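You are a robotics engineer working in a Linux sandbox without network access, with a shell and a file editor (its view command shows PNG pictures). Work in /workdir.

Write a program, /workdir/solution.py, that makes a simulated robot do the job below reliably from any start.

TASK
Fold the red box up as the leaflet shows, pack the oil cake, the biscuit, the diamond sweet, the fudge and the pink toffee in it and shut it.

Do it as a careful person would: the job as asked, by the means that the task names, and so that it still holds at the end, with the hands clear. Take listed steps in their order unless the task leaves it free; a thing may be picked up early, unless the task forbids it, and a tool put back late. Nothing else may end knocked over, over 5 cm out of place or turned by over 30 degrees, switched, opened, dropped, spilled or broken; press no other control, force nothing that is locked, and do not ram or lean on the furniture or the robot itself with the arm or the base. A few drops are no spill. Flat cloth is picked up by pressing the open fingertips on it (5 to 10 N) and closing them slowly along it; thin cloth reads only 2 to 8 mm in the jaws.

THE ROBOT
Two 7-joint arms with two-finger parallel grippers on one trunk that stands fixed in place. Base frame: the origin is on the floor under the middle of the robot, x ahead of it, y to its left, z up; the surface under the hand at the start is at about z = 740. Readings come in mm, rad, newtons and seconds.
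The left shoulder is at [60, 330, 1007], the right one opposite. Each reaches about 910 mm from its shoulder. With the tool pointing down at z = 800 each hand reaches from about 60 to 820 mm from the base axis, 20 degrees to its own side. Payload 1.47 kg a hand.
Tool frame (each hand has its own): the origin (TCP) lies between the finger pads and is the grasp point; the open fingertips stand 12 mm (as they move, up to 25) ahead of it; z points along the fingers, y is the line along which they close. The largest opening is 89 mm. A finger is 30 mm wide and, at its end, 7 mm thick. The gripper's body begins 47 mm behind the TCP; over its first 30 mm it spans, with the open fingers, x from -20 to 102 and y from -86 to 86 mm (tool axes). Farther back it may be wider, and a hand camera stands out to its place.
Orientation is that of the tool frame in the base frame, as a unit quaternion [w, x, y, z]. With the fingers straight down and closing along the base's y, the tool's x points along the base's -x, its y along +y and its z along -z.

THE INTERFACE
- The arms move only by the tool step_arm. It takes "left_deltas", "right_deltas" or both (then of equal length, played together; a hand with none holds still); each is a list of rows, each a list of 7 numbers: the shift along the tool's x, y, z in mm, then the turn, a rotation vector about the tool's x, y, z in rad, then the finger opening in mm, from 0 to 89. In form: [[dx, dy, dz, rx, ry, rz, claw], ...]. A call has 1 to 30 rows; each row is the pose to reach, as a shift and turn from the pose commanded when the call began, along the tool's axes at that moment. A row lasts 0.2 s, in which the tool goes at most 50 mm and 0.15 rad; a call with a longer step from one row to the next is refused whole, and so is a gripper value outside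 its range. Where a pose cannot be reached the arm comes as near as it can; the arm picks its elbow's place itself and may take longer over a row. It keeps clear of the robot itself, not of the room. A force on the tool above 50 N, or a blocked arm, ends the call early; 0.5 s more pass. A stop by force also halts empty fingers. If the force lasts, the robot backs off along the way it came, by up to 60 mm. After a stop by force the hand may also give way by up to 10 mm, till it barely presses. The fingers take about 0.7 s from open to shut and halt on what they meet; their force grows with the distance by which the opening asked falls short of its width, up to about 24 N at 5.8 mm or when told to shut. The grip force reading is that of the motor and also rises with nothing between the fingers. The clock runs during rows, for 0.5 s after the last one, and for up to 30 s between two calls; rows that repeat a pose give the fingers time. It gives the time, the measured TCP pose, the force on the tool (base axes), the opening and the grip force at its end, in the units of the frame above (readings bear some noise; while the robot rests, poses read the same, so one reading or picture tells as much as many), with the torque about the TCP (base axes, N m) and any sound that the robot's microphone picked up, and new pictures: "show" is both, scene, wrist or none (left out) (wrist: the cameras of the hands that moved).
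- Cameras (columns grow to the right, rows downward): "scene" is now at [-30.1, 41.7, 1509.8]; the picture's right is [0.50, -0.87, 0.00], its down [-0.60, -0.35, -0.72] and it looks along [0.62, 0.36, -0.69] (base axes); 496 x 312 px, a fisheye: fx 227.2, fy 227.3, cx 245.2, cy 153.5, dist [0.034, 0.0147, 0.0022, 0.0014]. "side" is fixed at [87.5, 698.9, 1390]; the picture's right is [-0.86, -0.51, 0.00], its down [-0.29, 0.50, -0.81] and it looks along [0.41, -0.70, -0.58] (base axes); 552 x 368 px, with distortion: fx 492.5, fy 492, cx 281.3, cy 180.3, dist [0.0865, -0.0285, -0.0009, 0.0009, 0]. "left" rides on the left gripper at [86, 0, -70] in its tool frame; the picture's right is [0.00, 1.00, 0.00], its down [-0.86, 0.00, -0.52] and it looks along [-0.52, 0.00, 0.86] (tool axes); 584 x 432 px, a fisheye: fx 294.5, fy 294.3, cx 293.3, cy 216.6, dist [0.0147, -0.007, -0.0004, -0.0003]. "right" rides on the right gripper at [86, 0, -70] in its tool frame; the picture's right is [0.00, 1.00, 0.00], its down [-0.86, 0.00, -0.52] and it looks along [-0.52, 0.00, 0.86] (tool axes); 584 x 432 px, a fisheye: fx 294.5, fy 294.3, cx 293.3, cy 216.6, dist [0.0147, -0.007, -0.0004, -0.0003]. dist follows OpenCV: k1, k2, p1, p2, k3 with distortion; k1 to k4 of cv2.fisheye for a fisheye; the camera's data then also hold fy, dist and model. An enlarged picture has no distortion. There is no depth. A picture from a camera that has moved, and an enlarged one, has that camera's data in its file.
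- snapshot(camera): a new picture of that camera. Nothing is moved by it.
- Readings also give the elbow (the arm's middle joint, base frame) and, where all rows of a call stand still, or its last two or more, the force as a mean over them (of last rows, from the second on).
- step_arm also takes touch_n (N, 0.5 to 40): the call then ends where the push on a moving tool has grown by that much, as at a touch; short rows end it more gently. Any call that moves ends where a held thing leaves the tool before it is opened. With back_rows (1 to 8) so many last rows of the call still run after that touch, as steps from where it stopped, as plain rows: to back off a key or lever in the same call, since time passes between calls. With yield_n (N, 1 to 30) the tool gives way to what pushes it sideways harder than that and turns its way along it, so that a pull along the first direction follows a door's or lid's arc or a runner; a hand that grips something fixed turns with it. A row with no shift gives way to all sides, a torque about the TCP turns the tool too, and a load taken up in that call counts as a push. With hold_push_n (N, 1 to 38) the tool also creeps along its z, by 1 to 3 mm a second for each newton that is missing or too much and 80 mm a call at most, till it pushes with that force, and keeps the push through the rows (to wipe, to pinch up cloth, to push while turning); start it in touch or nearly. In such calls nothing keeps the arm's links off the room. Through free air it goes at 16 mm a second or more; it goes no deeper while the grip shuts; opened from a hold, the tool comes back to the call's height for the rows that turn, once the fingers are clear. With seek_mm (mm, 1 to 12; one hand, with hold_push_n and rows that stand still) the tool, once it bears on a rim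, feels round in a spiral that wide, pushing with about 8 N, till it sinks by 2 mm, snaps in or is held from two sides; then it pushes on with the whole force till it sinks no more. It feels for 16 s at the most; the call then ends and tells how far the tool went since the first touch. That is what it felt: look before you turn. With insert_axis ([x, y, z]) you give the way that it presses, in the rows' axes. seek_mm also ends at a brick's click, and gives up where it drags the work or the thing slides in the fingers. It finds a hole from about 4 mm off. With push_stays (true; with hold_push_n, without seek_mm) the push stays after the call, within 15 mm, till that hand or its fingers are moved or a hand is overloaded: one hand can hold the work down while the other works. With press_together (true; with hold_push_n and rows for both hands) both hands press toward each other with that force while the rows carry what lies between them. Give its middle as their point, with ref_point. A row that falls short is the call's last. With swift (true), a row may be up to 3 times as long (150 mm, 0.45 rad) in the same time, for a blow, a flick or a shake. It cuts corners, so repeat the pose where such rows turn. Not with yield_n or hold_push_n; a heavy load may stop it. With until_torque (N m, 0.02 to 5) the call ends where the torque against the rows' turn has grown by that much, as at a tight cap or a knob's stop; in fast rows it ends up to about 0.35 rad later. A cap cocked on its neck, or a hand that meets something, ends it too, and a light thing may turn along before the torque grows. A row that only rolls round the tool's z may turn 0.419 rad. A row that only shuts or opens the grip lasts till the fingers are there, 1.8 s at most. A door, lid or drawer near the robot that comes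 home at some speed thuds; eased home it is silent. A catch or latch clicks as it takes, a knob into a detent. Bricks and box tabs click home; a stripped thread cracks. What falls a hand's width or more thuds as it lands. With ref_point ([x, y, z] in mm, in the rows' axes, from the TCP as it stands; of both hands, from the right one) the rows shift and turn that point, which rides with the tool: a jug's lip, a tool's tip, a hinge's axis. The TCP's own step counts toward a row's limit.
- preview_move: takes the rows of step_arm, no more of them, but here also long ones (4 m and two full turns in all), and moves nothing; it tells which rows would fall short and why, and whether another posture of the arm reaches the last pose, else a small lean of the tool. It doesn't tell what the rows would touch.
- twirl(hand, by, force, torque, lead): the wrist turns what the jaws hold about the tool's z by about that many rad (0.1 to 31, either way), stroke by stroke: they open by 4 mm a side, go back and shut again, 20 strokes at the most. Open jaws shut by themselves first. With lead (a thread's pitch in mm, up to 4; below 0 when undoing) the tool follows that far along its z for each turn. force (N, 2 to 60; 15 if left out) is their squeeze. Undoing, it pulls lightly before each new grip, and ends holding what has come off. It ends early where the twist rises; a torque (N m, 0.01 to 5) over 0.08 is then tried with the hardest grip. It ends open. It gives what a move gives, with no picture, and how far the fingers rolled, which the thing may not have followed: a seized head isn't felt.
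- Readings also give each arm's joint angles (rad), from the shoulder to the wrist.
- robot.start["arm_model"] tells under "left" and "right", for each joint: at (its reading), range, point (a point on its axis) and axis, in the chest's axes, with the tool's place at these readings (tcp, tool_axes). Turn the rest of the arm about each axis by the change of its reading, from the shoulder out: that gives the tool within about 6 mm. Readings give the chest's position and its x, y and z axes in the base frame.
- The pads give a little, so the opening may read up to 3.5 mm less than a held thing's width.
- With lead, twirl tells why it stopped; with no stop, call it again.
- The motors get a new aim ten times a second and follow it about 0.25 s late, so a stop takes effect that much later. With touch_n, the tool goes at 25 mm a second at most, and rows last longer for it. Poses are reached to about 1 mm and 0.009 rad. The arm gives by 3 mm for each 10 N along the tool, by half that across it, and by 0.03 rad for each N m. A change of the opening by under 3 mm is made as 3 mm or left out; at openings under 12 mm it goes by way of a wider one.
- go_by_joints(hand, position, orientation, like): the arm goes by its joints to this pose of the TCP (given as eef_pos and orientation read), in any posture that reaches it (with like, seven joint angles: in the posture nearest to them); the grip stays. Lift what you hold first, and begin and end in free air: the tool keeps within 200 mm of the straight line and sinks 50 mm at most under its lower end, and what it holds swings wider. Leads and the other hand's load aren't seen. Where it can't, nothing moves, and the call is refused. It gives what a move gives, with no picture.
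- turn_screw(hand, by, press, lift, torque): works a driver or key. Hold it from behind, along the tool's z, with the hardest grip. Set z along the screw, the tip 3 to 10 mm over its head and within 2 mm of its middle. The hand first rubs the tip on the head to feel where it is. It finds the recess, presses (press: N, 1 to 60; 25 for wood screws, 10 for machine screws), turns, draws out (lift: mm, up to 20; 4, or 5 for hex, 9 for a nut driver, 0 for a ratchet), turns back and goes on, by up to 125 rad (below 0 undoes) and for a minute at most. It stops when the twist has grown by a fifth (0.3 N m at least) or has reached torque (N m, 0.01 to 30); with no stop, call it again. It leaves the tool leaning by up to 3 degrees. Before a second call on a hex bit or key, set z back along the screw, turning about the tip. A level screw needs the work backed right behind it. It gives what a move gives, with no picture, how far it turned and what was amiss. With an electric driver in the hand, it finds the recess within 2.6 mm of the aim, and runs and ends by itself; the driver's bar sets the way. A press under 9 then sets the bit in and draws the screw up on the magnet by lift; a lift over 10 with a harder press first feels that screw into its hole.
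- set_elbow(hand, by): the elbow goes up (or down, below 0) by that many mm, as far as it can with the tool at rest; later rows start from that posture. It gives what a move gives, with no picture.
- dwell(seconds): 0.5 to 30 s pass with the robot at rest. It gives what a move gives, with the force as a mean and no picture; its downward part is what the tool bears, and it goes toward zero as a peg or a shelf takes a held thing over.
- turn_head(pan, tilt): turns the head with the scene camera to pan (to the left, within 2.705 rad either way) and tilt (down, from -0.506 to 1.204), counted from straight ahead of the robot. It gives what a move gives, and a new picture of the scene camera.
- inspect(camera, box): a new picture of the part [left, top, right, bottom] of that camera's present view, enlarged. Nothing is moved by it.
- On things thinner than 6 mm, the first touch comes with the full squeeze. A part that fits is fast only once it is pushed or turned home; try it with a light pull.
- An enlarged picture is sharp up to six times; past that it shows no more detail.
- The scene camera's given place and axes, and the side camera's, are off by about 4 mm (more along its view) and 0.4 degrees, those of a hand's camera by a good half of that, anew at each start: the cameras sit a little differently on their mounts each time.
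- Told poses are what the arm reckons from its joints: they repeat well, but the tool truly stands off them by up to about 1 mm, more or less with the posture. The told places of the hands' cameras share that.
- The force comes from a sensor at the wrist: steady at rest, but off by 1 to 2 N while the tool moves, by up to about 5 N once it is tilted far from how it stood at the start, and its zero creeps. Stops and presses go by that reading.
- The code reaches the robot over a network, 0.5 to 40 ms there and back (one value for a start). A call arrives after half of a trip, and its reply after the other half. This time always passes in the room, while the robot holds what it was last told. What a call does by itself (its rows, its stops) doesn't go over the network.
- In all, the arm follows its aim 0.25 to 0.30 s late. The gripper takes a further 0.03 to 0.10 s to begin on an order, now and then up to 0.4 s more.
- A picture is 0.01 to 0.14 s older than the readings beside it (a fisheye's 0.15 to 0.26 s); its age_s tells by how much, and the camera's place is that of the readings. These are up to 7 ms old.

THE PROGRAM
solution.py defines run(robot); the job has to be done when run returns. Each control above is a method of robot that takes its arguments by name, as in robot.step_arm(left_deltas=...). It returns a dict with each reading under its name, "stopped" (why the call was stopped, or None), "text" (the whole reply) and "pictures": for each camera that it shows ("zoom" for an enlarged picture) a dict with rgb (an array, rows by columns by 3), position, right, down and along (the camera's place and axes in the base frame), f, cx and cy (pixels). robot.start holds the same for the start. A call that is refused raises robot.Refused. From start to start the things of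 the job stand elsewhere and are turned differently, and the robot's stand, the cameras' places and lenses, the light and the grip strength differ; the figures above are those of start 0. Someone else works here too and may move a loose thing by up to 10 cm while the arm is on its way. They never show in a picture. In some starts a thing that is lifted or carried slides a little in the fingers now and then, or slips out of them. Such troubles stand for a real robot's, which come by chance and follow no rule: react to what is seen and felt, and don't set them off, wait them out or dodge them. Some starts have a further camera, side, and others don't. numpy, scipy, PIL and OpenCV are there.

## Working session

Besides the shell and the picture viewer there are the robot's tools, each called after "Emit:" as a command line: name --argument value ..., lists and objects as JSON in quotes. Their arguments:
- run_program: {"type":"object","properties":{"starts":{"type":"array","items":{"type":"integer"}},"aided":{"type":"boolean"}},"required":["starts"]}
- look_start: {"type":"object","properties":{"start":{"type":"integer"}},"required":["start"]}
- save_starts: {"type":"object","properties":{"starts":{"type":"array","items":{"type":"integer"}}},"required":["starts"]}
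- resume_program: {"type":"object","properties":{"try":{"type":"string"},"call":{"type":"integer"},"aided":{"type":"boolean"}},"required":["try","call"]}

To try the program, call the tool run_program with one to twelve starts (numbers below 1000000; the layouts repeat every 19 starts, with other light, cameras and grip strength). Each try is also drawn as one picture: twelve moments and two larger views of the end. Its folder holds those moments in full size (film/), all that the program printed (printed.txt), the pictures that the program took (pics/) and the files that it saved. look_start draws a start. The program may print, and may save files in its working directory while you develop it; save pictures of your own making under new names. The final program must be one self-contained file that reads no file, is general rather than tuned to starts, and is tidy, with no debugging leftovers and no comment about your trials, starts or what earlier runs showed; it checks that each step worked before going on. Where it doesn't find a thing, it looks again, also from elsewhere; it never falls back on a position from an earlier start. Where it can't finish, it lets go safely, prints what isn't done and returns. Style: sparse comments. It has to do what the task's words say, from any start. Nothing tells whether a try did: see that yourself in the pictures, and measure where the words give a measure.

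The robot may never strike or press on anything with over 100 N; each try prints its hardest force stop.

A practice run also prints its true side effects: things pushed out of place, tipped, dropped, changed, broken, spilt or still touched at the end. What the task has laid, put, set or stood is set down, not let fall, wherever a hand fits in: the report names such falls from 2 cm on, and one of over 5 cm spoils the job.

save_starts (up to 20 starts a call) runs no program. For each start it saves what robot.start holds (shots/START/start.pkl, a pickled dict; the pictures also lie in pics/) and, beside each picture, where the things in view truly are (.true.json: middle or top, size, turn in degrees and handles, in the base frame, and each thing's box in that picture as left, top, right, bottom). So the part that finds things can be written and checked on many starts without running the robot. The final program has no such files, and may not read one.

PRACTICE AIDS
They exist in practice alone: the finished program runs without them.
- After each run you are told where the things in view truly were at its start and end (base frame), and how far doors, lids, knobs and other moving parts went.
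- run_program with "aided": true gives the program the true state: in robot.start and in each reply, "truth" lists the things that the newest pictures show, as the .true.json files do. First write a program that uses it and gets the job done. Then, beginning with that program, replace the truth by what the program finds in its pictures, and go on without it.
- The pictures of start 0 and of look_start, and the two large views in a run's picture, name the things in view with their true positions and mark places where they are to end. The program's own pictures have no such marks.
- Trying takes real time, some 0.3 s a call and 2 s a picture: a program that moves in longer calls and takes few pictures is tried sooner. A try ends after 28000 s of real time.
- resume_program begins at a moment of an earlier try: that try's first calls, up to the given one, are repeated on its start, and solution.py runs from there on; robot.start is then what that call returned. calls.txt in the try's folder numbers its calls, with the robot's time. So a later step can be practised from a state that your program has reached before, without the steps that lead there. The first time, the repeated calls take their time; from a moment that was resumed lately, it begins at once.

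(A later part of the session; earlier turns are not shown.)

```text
truly, at the start (base frame, mm): red box middle [525.0, -219.0, 741.0], turned 162.0 degrees; oil cake middle [494.0, 45.0, 762.0], turned -95.0 degrees; red box inside top [525.0, -221.0, 743.0], turned 162.0 degrees; biscuit middle [541.0, 113.0, 756.0], turned -95.0 degrees; diamond sweet middle [576.0, 38.0, 756.0], turned -87.0 degrees; fudge middle [623.0, 106.0, 758.0], turned -11.0 degrees; pink toffee middle [657.0, 31.0, 757.0], turned -102.0 degrees; cotton wick middle [395.0, 252.0, 757.0], turned 90.0 degrees; cotton wick middle [445.0, 252.0, 757.0], turned 90.0 degrees; cotton wick middle [495.0, 252.0, 757.0], turned 90.0 degrees; oil cup middle [442.0, 324.0, 751.0], turned 90.0 degrees; cotton wick middle [545.0, 252.0, 757.0], turned 90.0 degrees; red box right side middle [424.0, -186.0, 741.0], turned to -0.0 degrees (shut 90.0, open 0.0); oil cup middle [546.0, 324.0, 751.0], turned 90.0 degrees; red box right front ear middle [458.0, -84.0, 741.0], turned to -0.0 degrees (shut 90.0, open 0.0); cotton wick middle [595.0, 252.0, 757.0], turned 90.0 degrees
truly, at the end (base frame, mm): red box middle [451.0, -145.0, 741.0], turned -180.0 degrees; oil cake middle [492.0, -162.0, 757.0], turned 6.0 degrees; red box inside top [451.0, -146.0, 743.0], turned -180.0 degrees; biscuit middle [472.0, -110.0, 751.0], turned 74.0 degrees; diamond sweet middle [446.0, -171.0, 751.0], turned 58.0 degrees; fudge middle [411.0, -116.0, 753.0], turned -1.0 degrees; pink toffee middle [405.0, -174.0, 752.0], turned 1.0 degrees; red box lid middle [451.0, -152.0, 790.0], turned to 93.7 degrees (shut 90.0, open 0.0); red box right lid wing middle [375.0, -149.0, 771.0], turned to 93.1 degrees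 (shut 90.0, open 0.0); red box right side middle [369.0, -145.0, 767.0], turned to 89.5 degrees (shut 90.0, open 0.0); red box right back ear middle [397.0, -224.0, 767.0], turned to 89.5 degrees (shut 90.0, open 0.0); red box back wall middle [451.0, -227.0, 767.0], turned to 87.6 degrees (shut 90.0, open 0.0); red box wall top middle [450.0, -66.0, 792.0], turned to 86.1 degrees (shut 90.0, open 0.0); red box right front ear middle [398.0, -67.0, 767.0], turned to 89.6 degrees (shut 90.0, open 0.0); red box lid flap middle [450.0, -75.0, 768.0], turned to 86.1 degrees (shut 90.0, open 0.0); red box inner wall middle [450.0, -70.0, 767.0], turned to 93.1 degrees (shut 90.0, open 0.0)
truly, parts that move: red box right side turns from 90 (shut) to 0 (open) degrees: -0 at the start, -0 to 147.4 on the way, 89.5 at the end; red box right front ear turns from 90 (shut) to 0 (open) degrees: -0 at the start, -30.5 to 149.8 on the way, 89.6 at the end; red box right back ear turns from 90 (shut) to 0 (open) degrees: 0 at the start, -30.4 to 150.3 on the way, 89.5 at the end; red box front wall turns from 90 (shut) to 0 (open) degrees: -0 at the start, -0 to 90.6 on the way, 89.4 at the end; red box lid flap turns from 90 (shut) to 0 (open) degrees: 0 at the start, -0.1 to 110.2 on the way, 86.1 at the end; red box right lid wing turns from 90 (shut) to 0 (open) degrees: 0 at the start, -0.1 to 156.4 on the way, 93.1 at the end; red box lid turns from 90 (shut) to 0 (open) degrees: 0 at the start, -0.6 to 93.7 on the way, 93.7 at the end; red box back wall turns from 90 (shut) to 0 (open) degrees: -0 at the start, -0.1 to 90.5 on the way, 87.6 at the end

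start 5707: the program ran to its end; ended at 724 s after 335 calls; force stops 0; side effects: none; picture: runs/079_start5707/film.png
truly, at the start (base frame, mm): red box middle [514.0, -292.0, 741.0], turned 173.0 degrees; oil cake middle [599.0, 124.0, 762.0], turned 109.0 degrees; red box inside top [514.0, -294.0, 743.0], turned 173.0 degrees; biscuit middle [584.0, 43.0, 756.0], turned 109.0 degrees; diamond sweet middle [521.0, 97.0, 756.0], turned 117.0 degrees; fudge middle [506.0, 16.0, 758.0], turned -167.0 degrees; pink toffee middle [444.0, 70.0, 757.0], turned 102.0 degrees; cotton wick middle [495.0, 202.0, 757.0], turned 90.0 degrees; cotton wick middle [445.0, 202.0, 757.0], turned 90.0 degrees; cotton wick middle [545.0, 202.0, 757.0], turned 90.0 degrees; leaf-lined board middle [533.0, 63.0, 744.0], turned 109.0 degrees; oil cup middle [492.0, 274.0, 751.0], turned 90.0 degrees; red box left side middle [620.0, -305.0, 741.0], turned to -0.0 degrees (shut 90.0, open 0.0); cotton wick middle [595.0, 202.0, 757.0], turned 90.0 degrees; red box left back ear middle [608.0, -410.0, 741.0], turned to 0.0 degrees (shut 90.0, open 0.0); red box left front ear middle [632.0, -198.0, 741.0], turned to -0.0 degrees (shut 90.0, open 0.0)
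truly, at the end (base frame, mm): red box middle [439.0, -182.0, 741.0], turned 180.0 degrees; oil cake middle [479.0, -200.0, 757.0], turned -143.0 degrees; red box inside top [439.0, -183.0, 743.0], turned 180.0 degrees; biscuit middle [460.0, -148.0, 751.0], turned -82.0 degrees; diamond sweet middle [433.0, -209.0, 751.0], turned -123.0 degrees; fudge middle [400.0, -152.0, 753.0], turned -2.0 degrees; pink toffee middle [391.0, -210.0, 752.0], turned -180.0 degrees; red box lid middle [439.0, -189.0, 790.0], turned to 93.2 degrees (shut 90.0, open 0.0); red box right lid wing middle [364.0, -186.0, 771.0], turned to 95.4 degrees (shut 90.0, open 0.0); red box right side middle [357.0, -182.0, 767.0], turned to 89.5 degrees (shut 90.0, open 0.0); red box right back ear middle [385.0, -260.0, 767.0], turned to 89.4 degrees (shut 90.0, open 0.0); red box back wall middle [439.0, -264.0, 767.0], turned to 87.6 degrees (shut 90.0, open 0.0); red box wall top middle [439.0, -103.0, 792.0], turned to 85.9 degrees (shut 90.0, open 0.0); red box right front ear middle [386.0, -103.0, 767.0], turned to 89.6 degrees (shut 90.0, open 0.0); red box lid flap middle [439.0, -111.0, 769.0], turned to 86.5 degrees (shut 90.0, open 0.0); red box inner wall middle [439.0, -107.0, 767.0], turned to 93.3 degrees (shut 90.0, open 0.0)
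truly, parts that move: red box left side turns from 90 (shut) to 0 (open) degrees: -0 at the start, -0 to 147.7 on the way, 89.1 at the end; red box left back ear turns from 90 (shut) to 0 (open) degrees: 0 at the start, -31.6 to 153 on the way, 89.4 at the end; red box left front ear turns from 90 (shut) to 0 (open) degrees: -0 at the start, -31.6 to 150.3 on the way, 89.6 at the end; red box back wall turns from 90 (shut) to 0 (open) degrees: -0 at the start, -0 to 90.5 on the way, 87.6 at the end; red box front wall turns from 90 (shut) to 0 (open) degrees: -0 at the start, -0 to 90.6 on the way, 89.4 at the end; red box wall top turns from 90 (shut) to 0 (open) degrees: -0 at the start, -0 to 87.8 on the way, 85.9 at the end; red box right side turns from 90 (shut) to 0 (open) degrees: -0 at the start, -0 to 149 on the way, 89.5 at the end; red box inner wall turns from 90 (shut) to 0 (open) degrees: 0 at the start, 0 to 109.1 on the way, 93.3 at the end

start 5709: the program ran to its end; ended at 735 s after 340 calls; force stops 0; side effects: none; picture: runs/079_start5709/film.png
truly, at the start (base frame, mm): red box middle [417.0, -115.0, 741.0], turned -110.0 degrees; oil cake middle [445.0, 86.0, 762.0], turned -101.0 degrees; red box inside top [419.0, -116.0, 743.0], turned -110.0 degrees; biscuit middle [499.0, 149.0, 756.0], turned -101.0 degrees; diamond sweet middle [525.0, 71.0, 756.0], turned -93.0 degrees; fudge middle [579.0, 134.0, 758.0], turned -17.0 degrees; pink toffee middle [606.0, 55.0, 757.0], turned -108.0 degrees; cotton wick middle [445.0, 252.0, 757.0], turned 90.0 degrees; cotton wick middle [495.0, 252.0, 757.0], turned 90.0 degrees; cotton wick middle [395.0, 252.0, 757.0], turned 90.0 degrees; cotton wick middle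 [545.0, 252.0, 757.0], turned 90.0 degrees; oil cup middle [442.0, 324.0, 751.0], turned 90.0 degrees; leaf-lined board middle [532.0, 106.0, 744.0], turned -101.0 degrees; cotton wick middle [595.0, 252.0, 757.0], turned 90.0 degrees; oil cup middle [546.0, 324.0, 751.0], turned 90.0 degrees; red box right side middle [381.0, -216.0, 741.0], turned to -0.0 degrees (shut 90.0, open 0.0)
truly, at the end (base frame, mm): red box middle [452.0, -130.0, 741.0], turned 180.0 degrees; oil cake middle [494.0, -148.0, 757.0], turned 2.0 degrees; red box inside top [452.0, -132.0, 743.0], turned 180.0 degrees; biscuit middle [472.0, -96.0, 751.0], turned 68.0 degrees; diamond sweet middle [446.0, -156.0, 751.0], turned 57.0 degrees; fudge middle [413.0, -100.0, 753.0], turned -2.0 degrees; pink toffee middle [406.0, -158.0, 752.0], turned 0.0 degrees; red box lid middle [452.0, -137.0, 790.0], turned to 93.8 degrees (shut 90.0, open 0.0); red box right lid wing middle [376.0, -135.0, 770.0], turned to 94.7 degrees (shut 90.0, open 0.0); red box right side middle [370.0, -130.0, 767.0], turned to 89.5 degrees (shut 90.0, open 0.0); red box right back ear middle [398.0, -209.0, 767.0], turned to 89.4 degrees (shut 90.0, open 0.0); red box back wall middle [452.0, -213.0, 767.0], turned to 87.6 degrees (shut 90.0, open 0.0); red box wall top middle [452.0, -52.0, 792.0], turned to 86.6 degrees (shut 90.0, open 0.0); red box right front ear middle [399.0, -52.0, 767.0], turned to 89.6 degrees (shut 90.0, open 0.0); red box lid flap middle [452.0, -60.0, 767.0], turned to 85.9 degrees (shut 90.0, open 0.0); red box inner wall middle [452.0, -56.0, 767.0], turned to 92.6 degrees (shut 90.0, open 0.0)
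truly, parts that move: red box right side turns from 90 (shut) to 0 (open) degrees: -0 at the start, -0 to 146.6 on the way, 89.5 at the end; red box right back ear turns from 90 (shut) to 0 (open) degrees: 0 at the start, -27.9 to 152.1 on the way, 89.4 at the end; red box back wall turns from 90 (shut) to 0 (open) degrees: -0 at the start, -0 to 90.5 on the way, 87.6 at the end; red box right front ear turns from 90 (shut) to 0 (open) degrees: -0 at the start, -27.9 to 149.6 on the way, 89.6 at the end; red box front wall turns from 90 (shut) to 0 (open) degrees: -0 at the start, -0 to 90.6 on the way, 89.4 at the end; red box wall top turns from 90 (shut) to 0 (open) degrees: -0 at the start, -0 to 90.3 on the way, 86.6 at the end; red box left side turns from 90 (shut) to 0 (open) degrees: -0 at the start, -0 to 146.8 on the way, 89.1 at the end; red box left front ear turns from 90 (shut) to 0 (open) degrees: -0 at the start, -27.9 to 149.2 on the way, 89.6 at the end

start 5712: the program ran to its end; ended at 730 s after 340 calls; force stops 0; side effects: none; picture: runs/079_start5712/film.png
truly, at the start (base frame, mm): red box middle [376.0, -167.0, 741.0], turned -100.0 degrees; oil cake middle [387.0, 79.0, 762.0], turned -106.0 degrees; red box inside top [378.0, -167.0, 743.0], turned -100.0 degrees; biscuit middle [446.0, 137.0, 756.0], turned -106.0 degrees; diamond sweet middle [466.0, 57.0, 756.0], turned -98.0 degrees; fudge middle [525.0, 115.0, 758.0], turned -22.0 degrees; pink toffee middle [545.0, 35.0, 757.0], turned -113.0 degrees; cotton wick middle [445.0, 252.0, 757.0], turned 90.0 degrees; cotton wick middle [495.0, 252.0, 757.0], turned 90.0 degrees; oil cup middle [442.0, 324.0, 751.0], turned 90.0 degrees; cotton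 wick middle [395.0, 252.0, 757.0], turned 90.0 degrees; cotton wick middle [545.0, 252.0, 757.0], turned 90.0 degrees; oil cup middle [546.0, 324.0, 751.0], turned 90.0 degrees; cotton wick middle [595.0, 252.0, 757.0], turned 90.0 degrees; oil cup middle [494.0, 400.0, 751.0], turned 90.0 degrees; red box back wall middle [481.0, -185.0, 741.0], turned to -0.0 degrees (shut 90.0, open 0.0)
truly, at the end (base frame, mm): red box middle [449.0, -144.0, 741.0], turned -180.0 degrees; oil cake middle [491.0, -159.0, 757.0], turned 0.0 degrees; red box inside top [449.0, -145.0, 743.0], turned -180.0 degrees; biscuit middle [469.0, -106.0, 751.0], turned 65.0 degrees; diamond sweet middle [442.0, -168.0, 751.0], turned 58.0 degrees; fudge middle [409.0, -112.0, 753.0], turned -1.0 degrees; pink toffee middle [403.0, -171.0, 752.0], turned 1.0 degrees; red box lid middle [449.0, -150.0, 789.0], turned to 94.1 degrees (shut 90.0, open 0.0); red box right lid wing middle [374.0, -148.0, 769.0], turned to 94.8 degrees (shut 90.0, open 0.0); red box right side middle [368.0, -144.0, 767.0], turned to 89.6 degrees (shut 90.0, open 0.0); red box right back ear middle [396.0, -222.0, 767.0], turned to 89.5 degrees (shut 90.0, open 0.0); red box back wall middle [449.0, -226.0, 767.0], turned to 88.1 degrees (shut 90.0, open 0.0); red box wall top middle [449.0, -65.0, 792.0], turned to 88.3 degrees (shut 90.0, open 0.0); red box right front ear middle [397.0, -65.0, 767.0], turned to 89.6 degrees (shut 90.0, open 0.0); red box lid flap middle [449.0, -73.0, 765.0], turned to 85.7 degrees (shut 90.0, open 0.0); red box inner wall middle [449.0, -69.0, 767.0], turned to 90.9 degrees (shut 90.0, open 0.0)
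truly, parts that move: red box back wall turns from 90 (shut) to 0 (open) degrees: -0 at the start, -0.1 to 90.5 on the way, 88.1 at the end; red box left back ear turns from 90 (shut) to 0 (open) degrees: 0 at the start, -33.3 to 150.6 on the way, 89.5 at the end; red box left side turns from 90 (shut) to 0 (open) degrees: -0 at the start, -0 to 148.1 on the way, 89.2 at the end; red box right back ear turns from 90 (shut) to 0 (open) degrees: 0 at the start, -32.7 to 151.5 on the way, 89.5 at the end; red box right side turns from 90 (shut) to 0 (open) degrees: 0 at the start, 0 to 147.9 on the way, 89.6 at the end; red box lid turns from 90 (shut) to 0 (open) degrees: 0 at the start, -0.6 to 94.1 on the way, 94.1 at the end; red box left lid wing turns from 90 (shut) to 0 (open) degrees: 0 at the start, 0 to 162.5 on the way, 96.7 at the end; red box front wall turns from 90 (shut) to 0 (open) degrees: -0 at the start, -0 to 90.6 on the way, 89.4 at the end

start 5713: the program ran to its end; ended at 715 s after 331 calls; force stops 0; side effects: none; picture: runs/079_start5713/film.png
truly, at the start (base frame, mm): red box middle [402.0, -33.0, 741.0], turned -98.0 degrees; oil cake middle [599.0, 198.0, 762.0], turned 68.0 degrees; red box inside top [404.0, -33.0, 743.0], turned -98.0 degrees; biscuit middle [534.0, 146.0, 756.0], turned 68.0 degrees; diamond sweet middle [523.0, 228.0, 756.0], turned 76.0 degrees; fudge middle [458.0, 177.0, 758.0], turned 152.0 degrees; pink toffee middle [447.0, 259.0, 757.0], turned 61.0 degrees; cotton wick middle [395.0, 352.0, 757.0], turned 90.0 degrees; cotton wick middle [445.0, 352.0, 757.0], turned 90.0 degrees; cotton wick middle [345.0, 352.0, 757.0], turned 90.0 degrees; cotton wick middle [495.0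, 352.0, 757.0], turned 90.0 degrees; oil cup middle [392.0, 424.0, 751.0], turned 90.0 degrees; cotton wick middle [545.0, 352.0, 757.0], turned 90.0 degrees; oil cup middle [496.0, 424.0, 751.0], turned 90.0 degrees; leaf-lined board middle [510.0, 195.0, 744.0], turned 68.0 degrees; oil cup middle [444.0, 500.0, 751.0], turned 90.0 degrees
truly, at the end (base frame, mm): red box middle [449.0, -133.0, 741.0], turned 180.0 degrees; oil cake middle [489.0, -153.0, 757.0], turned 168.0 degrees; red box inside top [449.0, -134.0, 743.0], turned 180.0 degrees; biscuit middle [469.0, -100.0, 751.0], turned -124.0 degrees; diamond sweet middle [440.0, -161.0, 751.0], turned -124.0 degrees; fudge middle [412.0, -105.0, 753.0], turned 177.0 degrees; pink toffee middle [400.0, -163.0, 752.0], turned 179.0 degrees; red box lid middle [449.0, -140.0, 790.0], turned to 93.7 degrees (shut 90.0, open 0.0); red box right lid wing middle [374.0, -137.0, 770.0], turned to 94.2 degrees (shut 90.0, open 0.0); red box right side middle [367.0, -132.0, 767.0], turned to 89.5 degrees (shut 90.0, open 0.0); red box right back ear middle [395.0, -211.0, 767.0], turned to 89.4 degrees (shut 90.0, open 0.0); red box back wall middle [449.0, -215.0, 767.0], turned to 87.6 degrees (shut 90.0, open 0.0); red box wall top middle [450.0, -54.0, 792.0], turned to 86.5 degrees (shut 90.0, open 0.0); red box right front ear middle [397.0, -54.0, 767.0], turned to 89.6 degrees (shut 90.0, open 0.0); red box lid flap middle [450.0, -63.0, 767.0], turned to 86.0 degrees (shut 90.0, open 0.0); red box inner wall middle [450.0, -58.0, 767.0], turned to 92.7 degrees (shut 90.0, open 0.0)
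truly, parts that move: red box right side turns from 90 (shut) to 0 (open) degrees: -0 at the start, -0 to 149.5 on the way, 89.5 at the end; red box front wall turns from 90 (shut) to 0 (open) degrees: -0 at the start, -0 to 90.6 on the way, 89.4 at the end; red box back wall turns from 90 (shut) to 0 (open) degrees: -0 at the start, -0.1 to 90.5 on the way, 87.6 at the end; red box left side turns from 90 (shut) to 0 (open) degrees: -0 at the start, -0 to 147.1 on the way, 89.1 at the end; red box left front ear turns from 90 (shut) to 0 (open) degrees: -0 at the start, -29.2 to 149.7 on the way, 89.6 at the end; red box wall top turns from 90 (shut) to 0 (open) degrees: -0 at the start, -0 to 88.6 on the way, 86.5 at the end; red box inner wall turns from 90 (shut) to 0 (open) degrees: 0 at the start, 0 to 109.4 on the way, 92.7 at the end; red box left back ear turns from 90 (shut) to 0 (open) degrees: 0 at the start, -29.1 to 152.1 on the way, 89.5 at the end

start 5714: the program ran to its end; ended at 699 s after 329 calls; force stops 0; side effects: none; picture: runs/079_start5714/film.png
truly, at the start (base frame, mm): red box middle [522.0, -128.0, 741.0], turned 170.0 degrees; oil cake middle [601.0, 210.0, 762.0], turned 91.0 degrees; red box inside top [522.0, -130.0, 743.0], turned 170.0 degrees; biscuit middle [562.0, 137.0, 756.0], turned 91.0 degrees; diamond sweet middle [519.0, 208.0, 756.0], turned 99.0 degrees; fudge middle [480.0, 135.0, 758.0], turned 175.0 degrees; pink toffee middle [437.0, 206.0, 757.0], turned 84.0 degrees; red box right side middle [417.0, -109.0, 741.0], turned to -0.0 degrees (shut 90.0, open 0.0); red box right front ear middle [436.0, -4.0, 741.0], turned to -0.0 degrees (shut 90.0, open 0.0); cotton wick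 middle [395.0, 302.0, 757.0], turned 90.0 degrees; cotton wick middle [445.0, 302.0, 757.0], turned 90.0 degrees; red box right back ear middle [399.0, -214.0, 741.0], turned to 0.0 degrees (shut 90.0, open 0.0); leaf-lined board middle [520.0, 172.0, 744.0], turned 91.0 degrees; cotton wick middle [495.0, 302.0, 757.0], turned 90.0 degrees; red box front wall middle [541.0, -23.0, 741.0], turned to -0.0 degrees (shut 90.0, open 0.0); red box wall top middle [546.0, 5.0, 741.0], turned to -0.0 degrees (shut 90.0, open 0.0)
truly, at the end (base frame, mm): red box middle [450.0, -132.0, 741.0], turned -180.0 degrees; oil cake middle [492.0, -151.0, 757.0], turned -168.0 degrees; red box inside top [450.0, -134.0, 743.0], turned -180.0 degrees; biscuit middle [471.0, -98.0, 751.0], turned -100.0 degrees; diamond sweet middle [446.0, -157.0, 751.0], turned -123.0 degrees; fudge middle [410.0, -103.0, 753.0], turned 178.0 degrees; pink toffee middle [403.0, -161.0, 752.0], turned -180.0 degrees; red box lid middle [450.0, -139.0, 791.0], turned to 92.3 degrees (shut 90.0, open 0.0); red box right lid wing middle [374.0, -136.0, 772.0], turned to 93.9 degrees (shut 90.0, open 0.0); red box right side middle [368.0, -132.0, 767.0], turned to 89.3 degrees (shut 90.0, open 0.0); red box right back ear middle [396.0, -211.0, 767.0], turned to 89.4 degrees (shut 90.0, open 0.0); red box back wall middle [450.0, -215.0, 767.0], turned to 87.8 degrees (shut 90.0, open 0.0); red box wall top middle [450.0, -54.0, 792.0], turned to 88.0 degrees (shut 90.0, open 0.0); red box right front ear middle [397.0, -54.0, 767.0], turned to 89.6 degrees (shut 90.0, open 0.0); red box lid flap middle [450.0, -62.0, 771.0], turned to 87.5 degrees (shut 90.0, open 0.0); red box inner wall middle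 [450.0, -57.0, 767.0], turned to 91.2 degrees (shut 90.0, open 0.0)
truly, parts that move: red box right side turns from 90 (shut) to 0 (open) degrees: -0 at the start, -0 to 151.9 on the way, 89.3 at the end; red box right front ear turns from 90 (shut) to 0 (open) degrees: -0 at the start, -48.7 to 152 on the way, 89.6 at the end; red box right back ear turns from 90 (shut) to 0 (open) degrees: 0 at the start, -48.7 to 151.6 on the way, 89.4 at the end; red box front wall turns from 90 (shut) to 0 (open) degrees: -0 at the start, -0 to 90.6 on the way, 89.4 at the end; red box wall top turns from 90 (shut) to 0 (open) degrees: -0 at the start, -0 to 91.4 on the way, 88 at the end; red box lid flap turns from 90 (shut) to 0 (open) degrees: 0 at the start, -0.7 to 114.3 on the way, 87.5 at the end; red box right lid wing turns from 90 (shut) to 0 (open) degrees: 0 at the start, -0.3 to 158.1 on the way, 93.9 at the end; red box back wall turns from 90 (shut) to 0 (open) degrees: -0 at the start, -0 to 90.5 on the way, 87.8 at the end

start 5715: the program ran to its end; ended at 691 s after 318 calls; force stops 0; side effects: none; picture: runs/079_start5715/film.png
truly, at the start (base frame, mm): red box middle [509.0, -204.0, 742.0], turned 167.0 degrees; oil cake middle [456.0, 61.0, 762.0], turned -73.0 degrees; red box inside top [508.0, -206.0, 743.0], turned 167.0 degrees; biscuit middle [475.0, 142.0, 756.0], turned -73.0 degrees; diamond sweet middle [535.0, 85.0, 756.0], turned -65.0 degrees; fudge middle [554.0, 166.0, 758.0], turned 11.0 degrees; pink toffee middle [614.0, 108.0, 757.0], turned -80.0 degrees; cotton wick middle [495.0, 302.0, 757.0], turned 90.0 degrees; cotton wick middle [445.0, 302.0, 757.0], turned 90.0 degrees; leaf-lined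 board middle [525.0, 119.0, 744.0], turned -73.0 degrees; cotton wick middle [545.0, 302.0, 757.0], turned 90.0 degrees; cotton wick middle [395.0, 302.0, 757.0], turned 90.0 degrees; cotton wick middle [595.0, 302.0, 757.0], turned 90.0 degrees; red box right side middle [404.0, -181.0, 742.0], turned to -0.0 degrees (shut 90.0, open 0.0); oil cup middle [442.0, 374.0, 751.0], turned 90.0 degrees; oil cup middle [546.0, 374.0, 751.0], turned 90.0 degrees
truly, at the end (base frame, mm): red box middle [450.0, -130.0, 741.0], turned -180.0 degrees; oil cake middle [493.0, -147.0, 757.0], turned 29.0 degrees; red box inside top [450.0, -132.0, 743.0], turned -180.0 degrees; biscuit middle [470.0, -93.0, 751.0], turned 92.0 degrees; diamond sweet middle [445.0, -155.0, 751.0], turned 58.0 degrees; fudge middle [409.0, -101.0, 753.0], turned 179.0 degrees; pink toffee middle [406.0, -158.0, 752.0], turned 1.0 degrees; red box lid middle [450.0, -137.0, 789.0], turned to 94.0 degrees (shut 90.0, open 0.0); red box right lid wing middle [375.0, -135.0, 770.0], turned to 93.7 degrees (shut 90.0, open 0.0); red box right side middle [369.0, -131.0, 767.0], turned to 89.5 degrees (shut 90.0, open 0.0); red box right back ear middle [397.0, -209.0, 767.0], turned to 89.4 degrees (shut 90.0, open 0.0); red box back wall middle [451.0, -213.0, 767.0], turned to 87.6 degrees (shut 90.0, open 0.0); red box wall top middle [450.0, -52.0, 792.0], turned to 87.1 degrees (shut 90.0, open 0.0); red box right front ear middle [397.0, -52.0, 767.0], turned to 89.6 degrees (shut 90.0, open 0.0); red box lid flap middle [450.0, -60.0, 767.0], turned to 85.7 degrees (shut 90.0, open 0.0); red box inner wall middle [450.0, -56.0, 767.0], turned to 92.1 degrees (shut 90.0, open 0.0)
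truly, parts that move: red box right side turns from 90 (shut) to 0 (open) degrees: -0 at the start, -0 to 150.9 on the way, 89.5 at the end; red box right front ear turns from 90 (shut) to 0 (open) degrees: 0.2 at the start, -45 to 149.3 on the way, 89.6 at the end; red box front wall turns from 90 (shut) to 0 (open) degrees: 0.3 at the start, 0 to 90.6 on the way, 89.4 at the end; red box right back ear turns from 90 (shut) to 0 (open) degrees: 0 at the start, -44.9 to 153.7 on the way, 89.4 at the end; red box wall top turns from 90 (shut) to 0 (open) degrees: 0 at the start, 0 to 89.2 on the way, 87.1 at the end; red box back wall turns from 90 (shut) to 0 (open) degrees: -0.2 at the start, -0.2 to 90.5 on the way, 87.6 at the end; red box inner wall turns from 90 (shut) to 0 (open) degrees: 0 at the start, 0 to 108.6 on the way, 92.1 at the end; red box right lid wing turns from 90 (shut) to 0 (open) degrees: -0 at the start, -0 to 157.7 on the way, 93.7 at the end

start 5716: the program ran to its end; ended at 712 s after 335 calls; force stops 0; side effects: none; picture: runs/079_start5716/film.png
truly, at the start (base frame, mm): red box middle [577.0, -217.0, 741.0], turned -165.0 degrees; oil cake middle [680.0, 157.0, 762.0], turned 80.0 degrees; red box inside top [578.0, -219.0, 743.0], turned -165.0 degrees; biscuit middle [627.0, 94.0, 756.0], turned 80.0 degrees; diamond sweet middle [599.0, 172.0, 756.0], turned 88.0 degrees; fudge middle [546.0, 108.0, 758.0], turned 164.0 degrees; pink toffee middle [518.0, 186.0, 757.0], turned 73.0 degrees; cotton wick middle [495.0, 252.0, 757.0], turned 90.0 degrees; cotton wick middle [445.0, 252.0, 757.0], turned 90.0 degrees; cotton wick middle [545.0, 252.0, 757.0], turned 90.0 degrees; cotton wick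 middle [395.0, 252.0, 757.0], turned 90.0 degrees; oil cup middle [442.0, 324.0, 751.0], turned 90.0 degrees; cotton wick middle [595.0, 252.0, 757.0], turned 90.0 degrees; oil cup middle [546.0, 324.0, 751.0], turned 90.0 degrees; leaf-lined board middle [593.0, 136.0, 744.0], turned 80.0 degrees; red box right front ear middle [446.0, -142.0, 741.0], turned to -0.0 degrees (shut 90.0, open 0.0)
truly, at the end (base frame, mm): red box middle [450.0, -132.0, 741.0], turned 180.0 degrees; oil cake middle [488.0, -152.0, 757.0], turned -179.0 degrees; red box inside top [450.0, -134.0, 743.0], turned 180.0 degrees; biscuit middle [470.0, -99.0, 751.0], turned -112.0 degrees; diamond sweet middle [439.0, -161.0, 751.0], turned -117.0 degrees; fudge middle [411.0, -102.0, 753.0], turned 178.0 degrees; pink toffee middle [399.0, -164.0, 752.0], turned -170.0 degrees; red box lid middle [450.0, -139.0, 790.0], turned to 93.7 degrees (shut 90.0, open 0.0); red box right lid wing middle [374.0, -136.0, 770.0], turned to 93.8 degrees (shut 90.0, open 0.0); red box right side middle [368.0, -132.0, 767.0], turned to 89.5 degrees (shut 90.0, open 0.0); red box right back ear middle [396.0, -210.0, 767.0], turned to 89.4 degrees (shut 90.0, open 0.0); red box back wall middle [450.0, -215.0, 767.0], turned to 87.6 degrees (shut 90.0, open 0.0); red box wall top middle [450.0, -53.0, 792.0], turned to 86.6 degrees (shut 90.0, open 0.0); red box right front ear middle [397.0, -53.0, 767.0], turned to 89.6 degrees (shut 90.0, open 0.0); red box lid flap middle [450.0, -62.0, 767.0], turned to 86.0 degrees (shut 90.0, open 0.0); red box inner wall middle [450.0, -57.0, 767.0], turned to 92.5 degrees (shut 90.0, open 0.0)
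truly, parts that move: red box right front ear turns from 90 (shut) to 0 (open) degrees: -0 at the start, -40.6 to 150.2 on the way, 89.6 at the end; red box right side turns from 90 (shut) to 0 (open) degrees: -0 at the start, -0 to 149.8 on the way, 89.5 at the end; red box front wall turns from 90 (shut) to 0 (open) degrees: -0 at the start, -0 to 90.6 on the way, 89.4 at the end; red box wall top turns from 90 (shut) to 0 (open) degrees: -0 at the start, -0 to 88.9 on the way, 86.6 at the end; red box inner wall turns from 90 (shut) to 0 (open) degrees: 0 at the start, 0 to 108.9 on the way, 92.5 at the end; red box right back ear turns from 90 (shut) to 0 (open) degrees: 0 at the start, -40.5 to 152.6 on the way, 89.4 at the end; red box back wall turns from 90 (shut) to 0 (open) degrees: -0 at the start, -0.1 to 90.4 on the way, 87.6 at the end; red box left side turns from 90 (shut) to 0 (open) degrees: -0 at the start, -0 to 146.9 on the way, 89.1 at the end

start 5718: the program ran to its end; ended at 704 s after 329 calls; force stops 0; side effects: none; picture: runs/079_start5718/film.png
truly, at the start (base frame, mm): red box middle [385.0, -151.0, 741.0], turned -115.0 degrees; oil cake middle [395.0, 141.0, 762.0], turned -112.0 degrees; red box inside top [387.0, -151.0, 743.0], turned -115.0 degrees; biscuit middle [461.0, 193.0, 756.0], turned -112.0 degrees; diamond sweet middle [471.0, 111.0, 756.0], turned -104.0 degrees; fudge middle [537.0, 162.0, 758.0], turned -28.0 degrees; pink toffee middle [547.0, 80.0, 757.0], turned -119.0 degrees; cotton wick middle [445.0, 302.0, 757.0], turned 90.0 degrees; cotton wick middle [495.0, 302.0, 757.0], turned 90.0 degrees; cotton wick middle [395.0, 302.0, 757.0], turned 90.0 degrees; cotton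 wick middle [545.0, 302.0, 757.0], turned 90.0 degrees; oil cup middle [496.0, 374.0, 751.0], turned 90.0 degrees; cotton wick middle [345.0, 302.0, 757.0], turned 90.0 degrees; oil cup middle [392.0, 374.0, 751.0], turned 90.0 degrees; red box back wall middle [482.0, -196.0, 741.0], turned to -0.0 degrees (shut 90.0, open 0.0); leaf-lined board middle [485.0, 144.0, 744.0], turned -112.0 degrees
truly, at the end (base frame, mm): red box middle [450.0, -133.0, 741.0], turned -180.0 degrees; oil cake middle [490.0, -151.0, 757.0], turned -11.0 degrees; red box inside top [450.0, -134.0, 743.0], turned -180.0 degrees; biscuit middle [470.0, -101.0, 751.0], turned 60.0 degrees; diamond sweet middle [443.0, -159.0, 751.0], turned 57.0 degrees; fudge middle [411.0, -104.0, 753.0], turned -2.0 degrees; pink toffee middle [403.0, -161.0, 752.0], turned 0.0 degrees; red box lid middle [450.0, -140.0, 789.0], turned to 93.8 degrees (shut 90.0, open 0.0); red box right lid wing middle [375.0, -137.0, 770.0], turned to 94.5 degrees (shut 90.0, open 0.0); red box right side middle [368.0, -133.0, 767.0], turned to 89.5 degrees (shut 90.0, open 0.0); red box right back ear middle [396.0, -211.0, 767.0], turned to 89.4 degrees (shut 90.0, open 0.0); red box back wall middle [450.0, -215.0, 767.0], turned to 87.6 degrees (shut 90.0, open 0.0); red box wall top middle [450.0, -54.0, 792.0], turned to 87.0 degrees (shut 90.0, open 0.0); red box right front ear middle [397.0, -54.0, 767.0], turned to 89.6 degrees (shut 90.0, open 0.0); red box lid flap middle [450.0, -62.0, 767.0], turned to 85.9 degrees (shut 90.0, open 0.0); red box inner wall middle [450.0, -58.0, 767.0], turned to 92.1 degrees (shut 90.0, open 0.0)
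truly, parts that move: red box back wall turns from 90 (shut) to 0 (open) degrees: -0 at the start, -0 to 90.5 on the way, 87.6 at the end; red box left side turns from 90 (shut) to 0 (open) degrees: -0 at the start, -0 to 146.9 on the way, 89.3 at the end; red box left back ear turns from 90 (shut) to 0 (open) degrees: 0 at the start, -28.2 to 152.8 on the way, 89.4 at the end; red box right side turns from 90 (shut) to 0 (open) degrees: -0 at the start, -0 to 150.6 on the way, 89.5 at the end; red box right back ear turns from 90 (shut) to 0 (open) degrees: 0 at the start, -43.7 to 151.9 on the way, 89.4 at the end; red box front wall turns from 90 (shut) to 0 (open) degrees: -0 at the start, -0 to 90.6 on the way, 89.4 at the end; red box wall top turns from 90 (shut) to 0 (open) degrees: -0 at the start, -0 to 89.5 on the way, 87 at the end; red box inner wall turns from 90 (shut) to 0 (open) degrees: 0 at the start, 0 to 109.2 on the way, 92.1 at the end
```

```bash
cd /workdir && cmp solution.py cand_v3.py && echo SAME && python3 -m py_compile solution.py && echo COMPILES && wc -l solution.py && grep -nE "open\(|pickle|truth|imwrite|\.save\(|np\.load|imread" solution.py; grep -n "print(" solution.py; grep -n "#" solution.py | head -60
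```

```text
SAME
COMPILES
1412 solution.py
666:def footprint(name, place):
1285:        self.in_box[name] = unplaced(lifted(footprint(name, place), 0), self.place)[:, :2]
1353:        place, lean, opening = best_grasp(sweet, self.sweets[name], [footprint(n, self.sweets[n]) for n in others], self.place)
1412:        print(f'Gave up: {trouble}. Not done: ' + ', '.join(what for what, _ in steps))
80:# ---------------------------------------------------------------- the card
151:# ---------------------------------------------------------------- the sweets
161:# The jaws close along an outline's y. band: the heights between which a sweet shows its colour.
162:# A shade is a tone, counted from that of the table, with its tolerance; a second one stands for glare.
180:# ---------------------------------------------------------------- pictures
368:    pic, place = {**pic, 'rgb': pic['rgb'][:240]}, near  # the fingers fill the rows below
405:# ---------------------------------------------------------------- where to work
408:OVERSTROKE = 1.5  # fingertips grip the card no better than the table does, so it lags behind them
411:# Ground that the card covers, ground that the hands sweep, and where the wrists have to go.
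497:# ---------------------------------------------------------------- poses in the box frame
649:# ---------------------------------------------------------------- poses and room for the sweets
718:# ---------------------------------------------------------------- the robot
845:# ---------------------------------------------------------------- the job
894:    # ------------------------------------------------------------ looking
971:    # ------------------------------------------------------------ the tray
1152:    # ------------------------------------------------------------ the lid
1253:    # ------------------------------------------------------------ the sweets
1363:    # ------------------------------------------------------------ shutting
```

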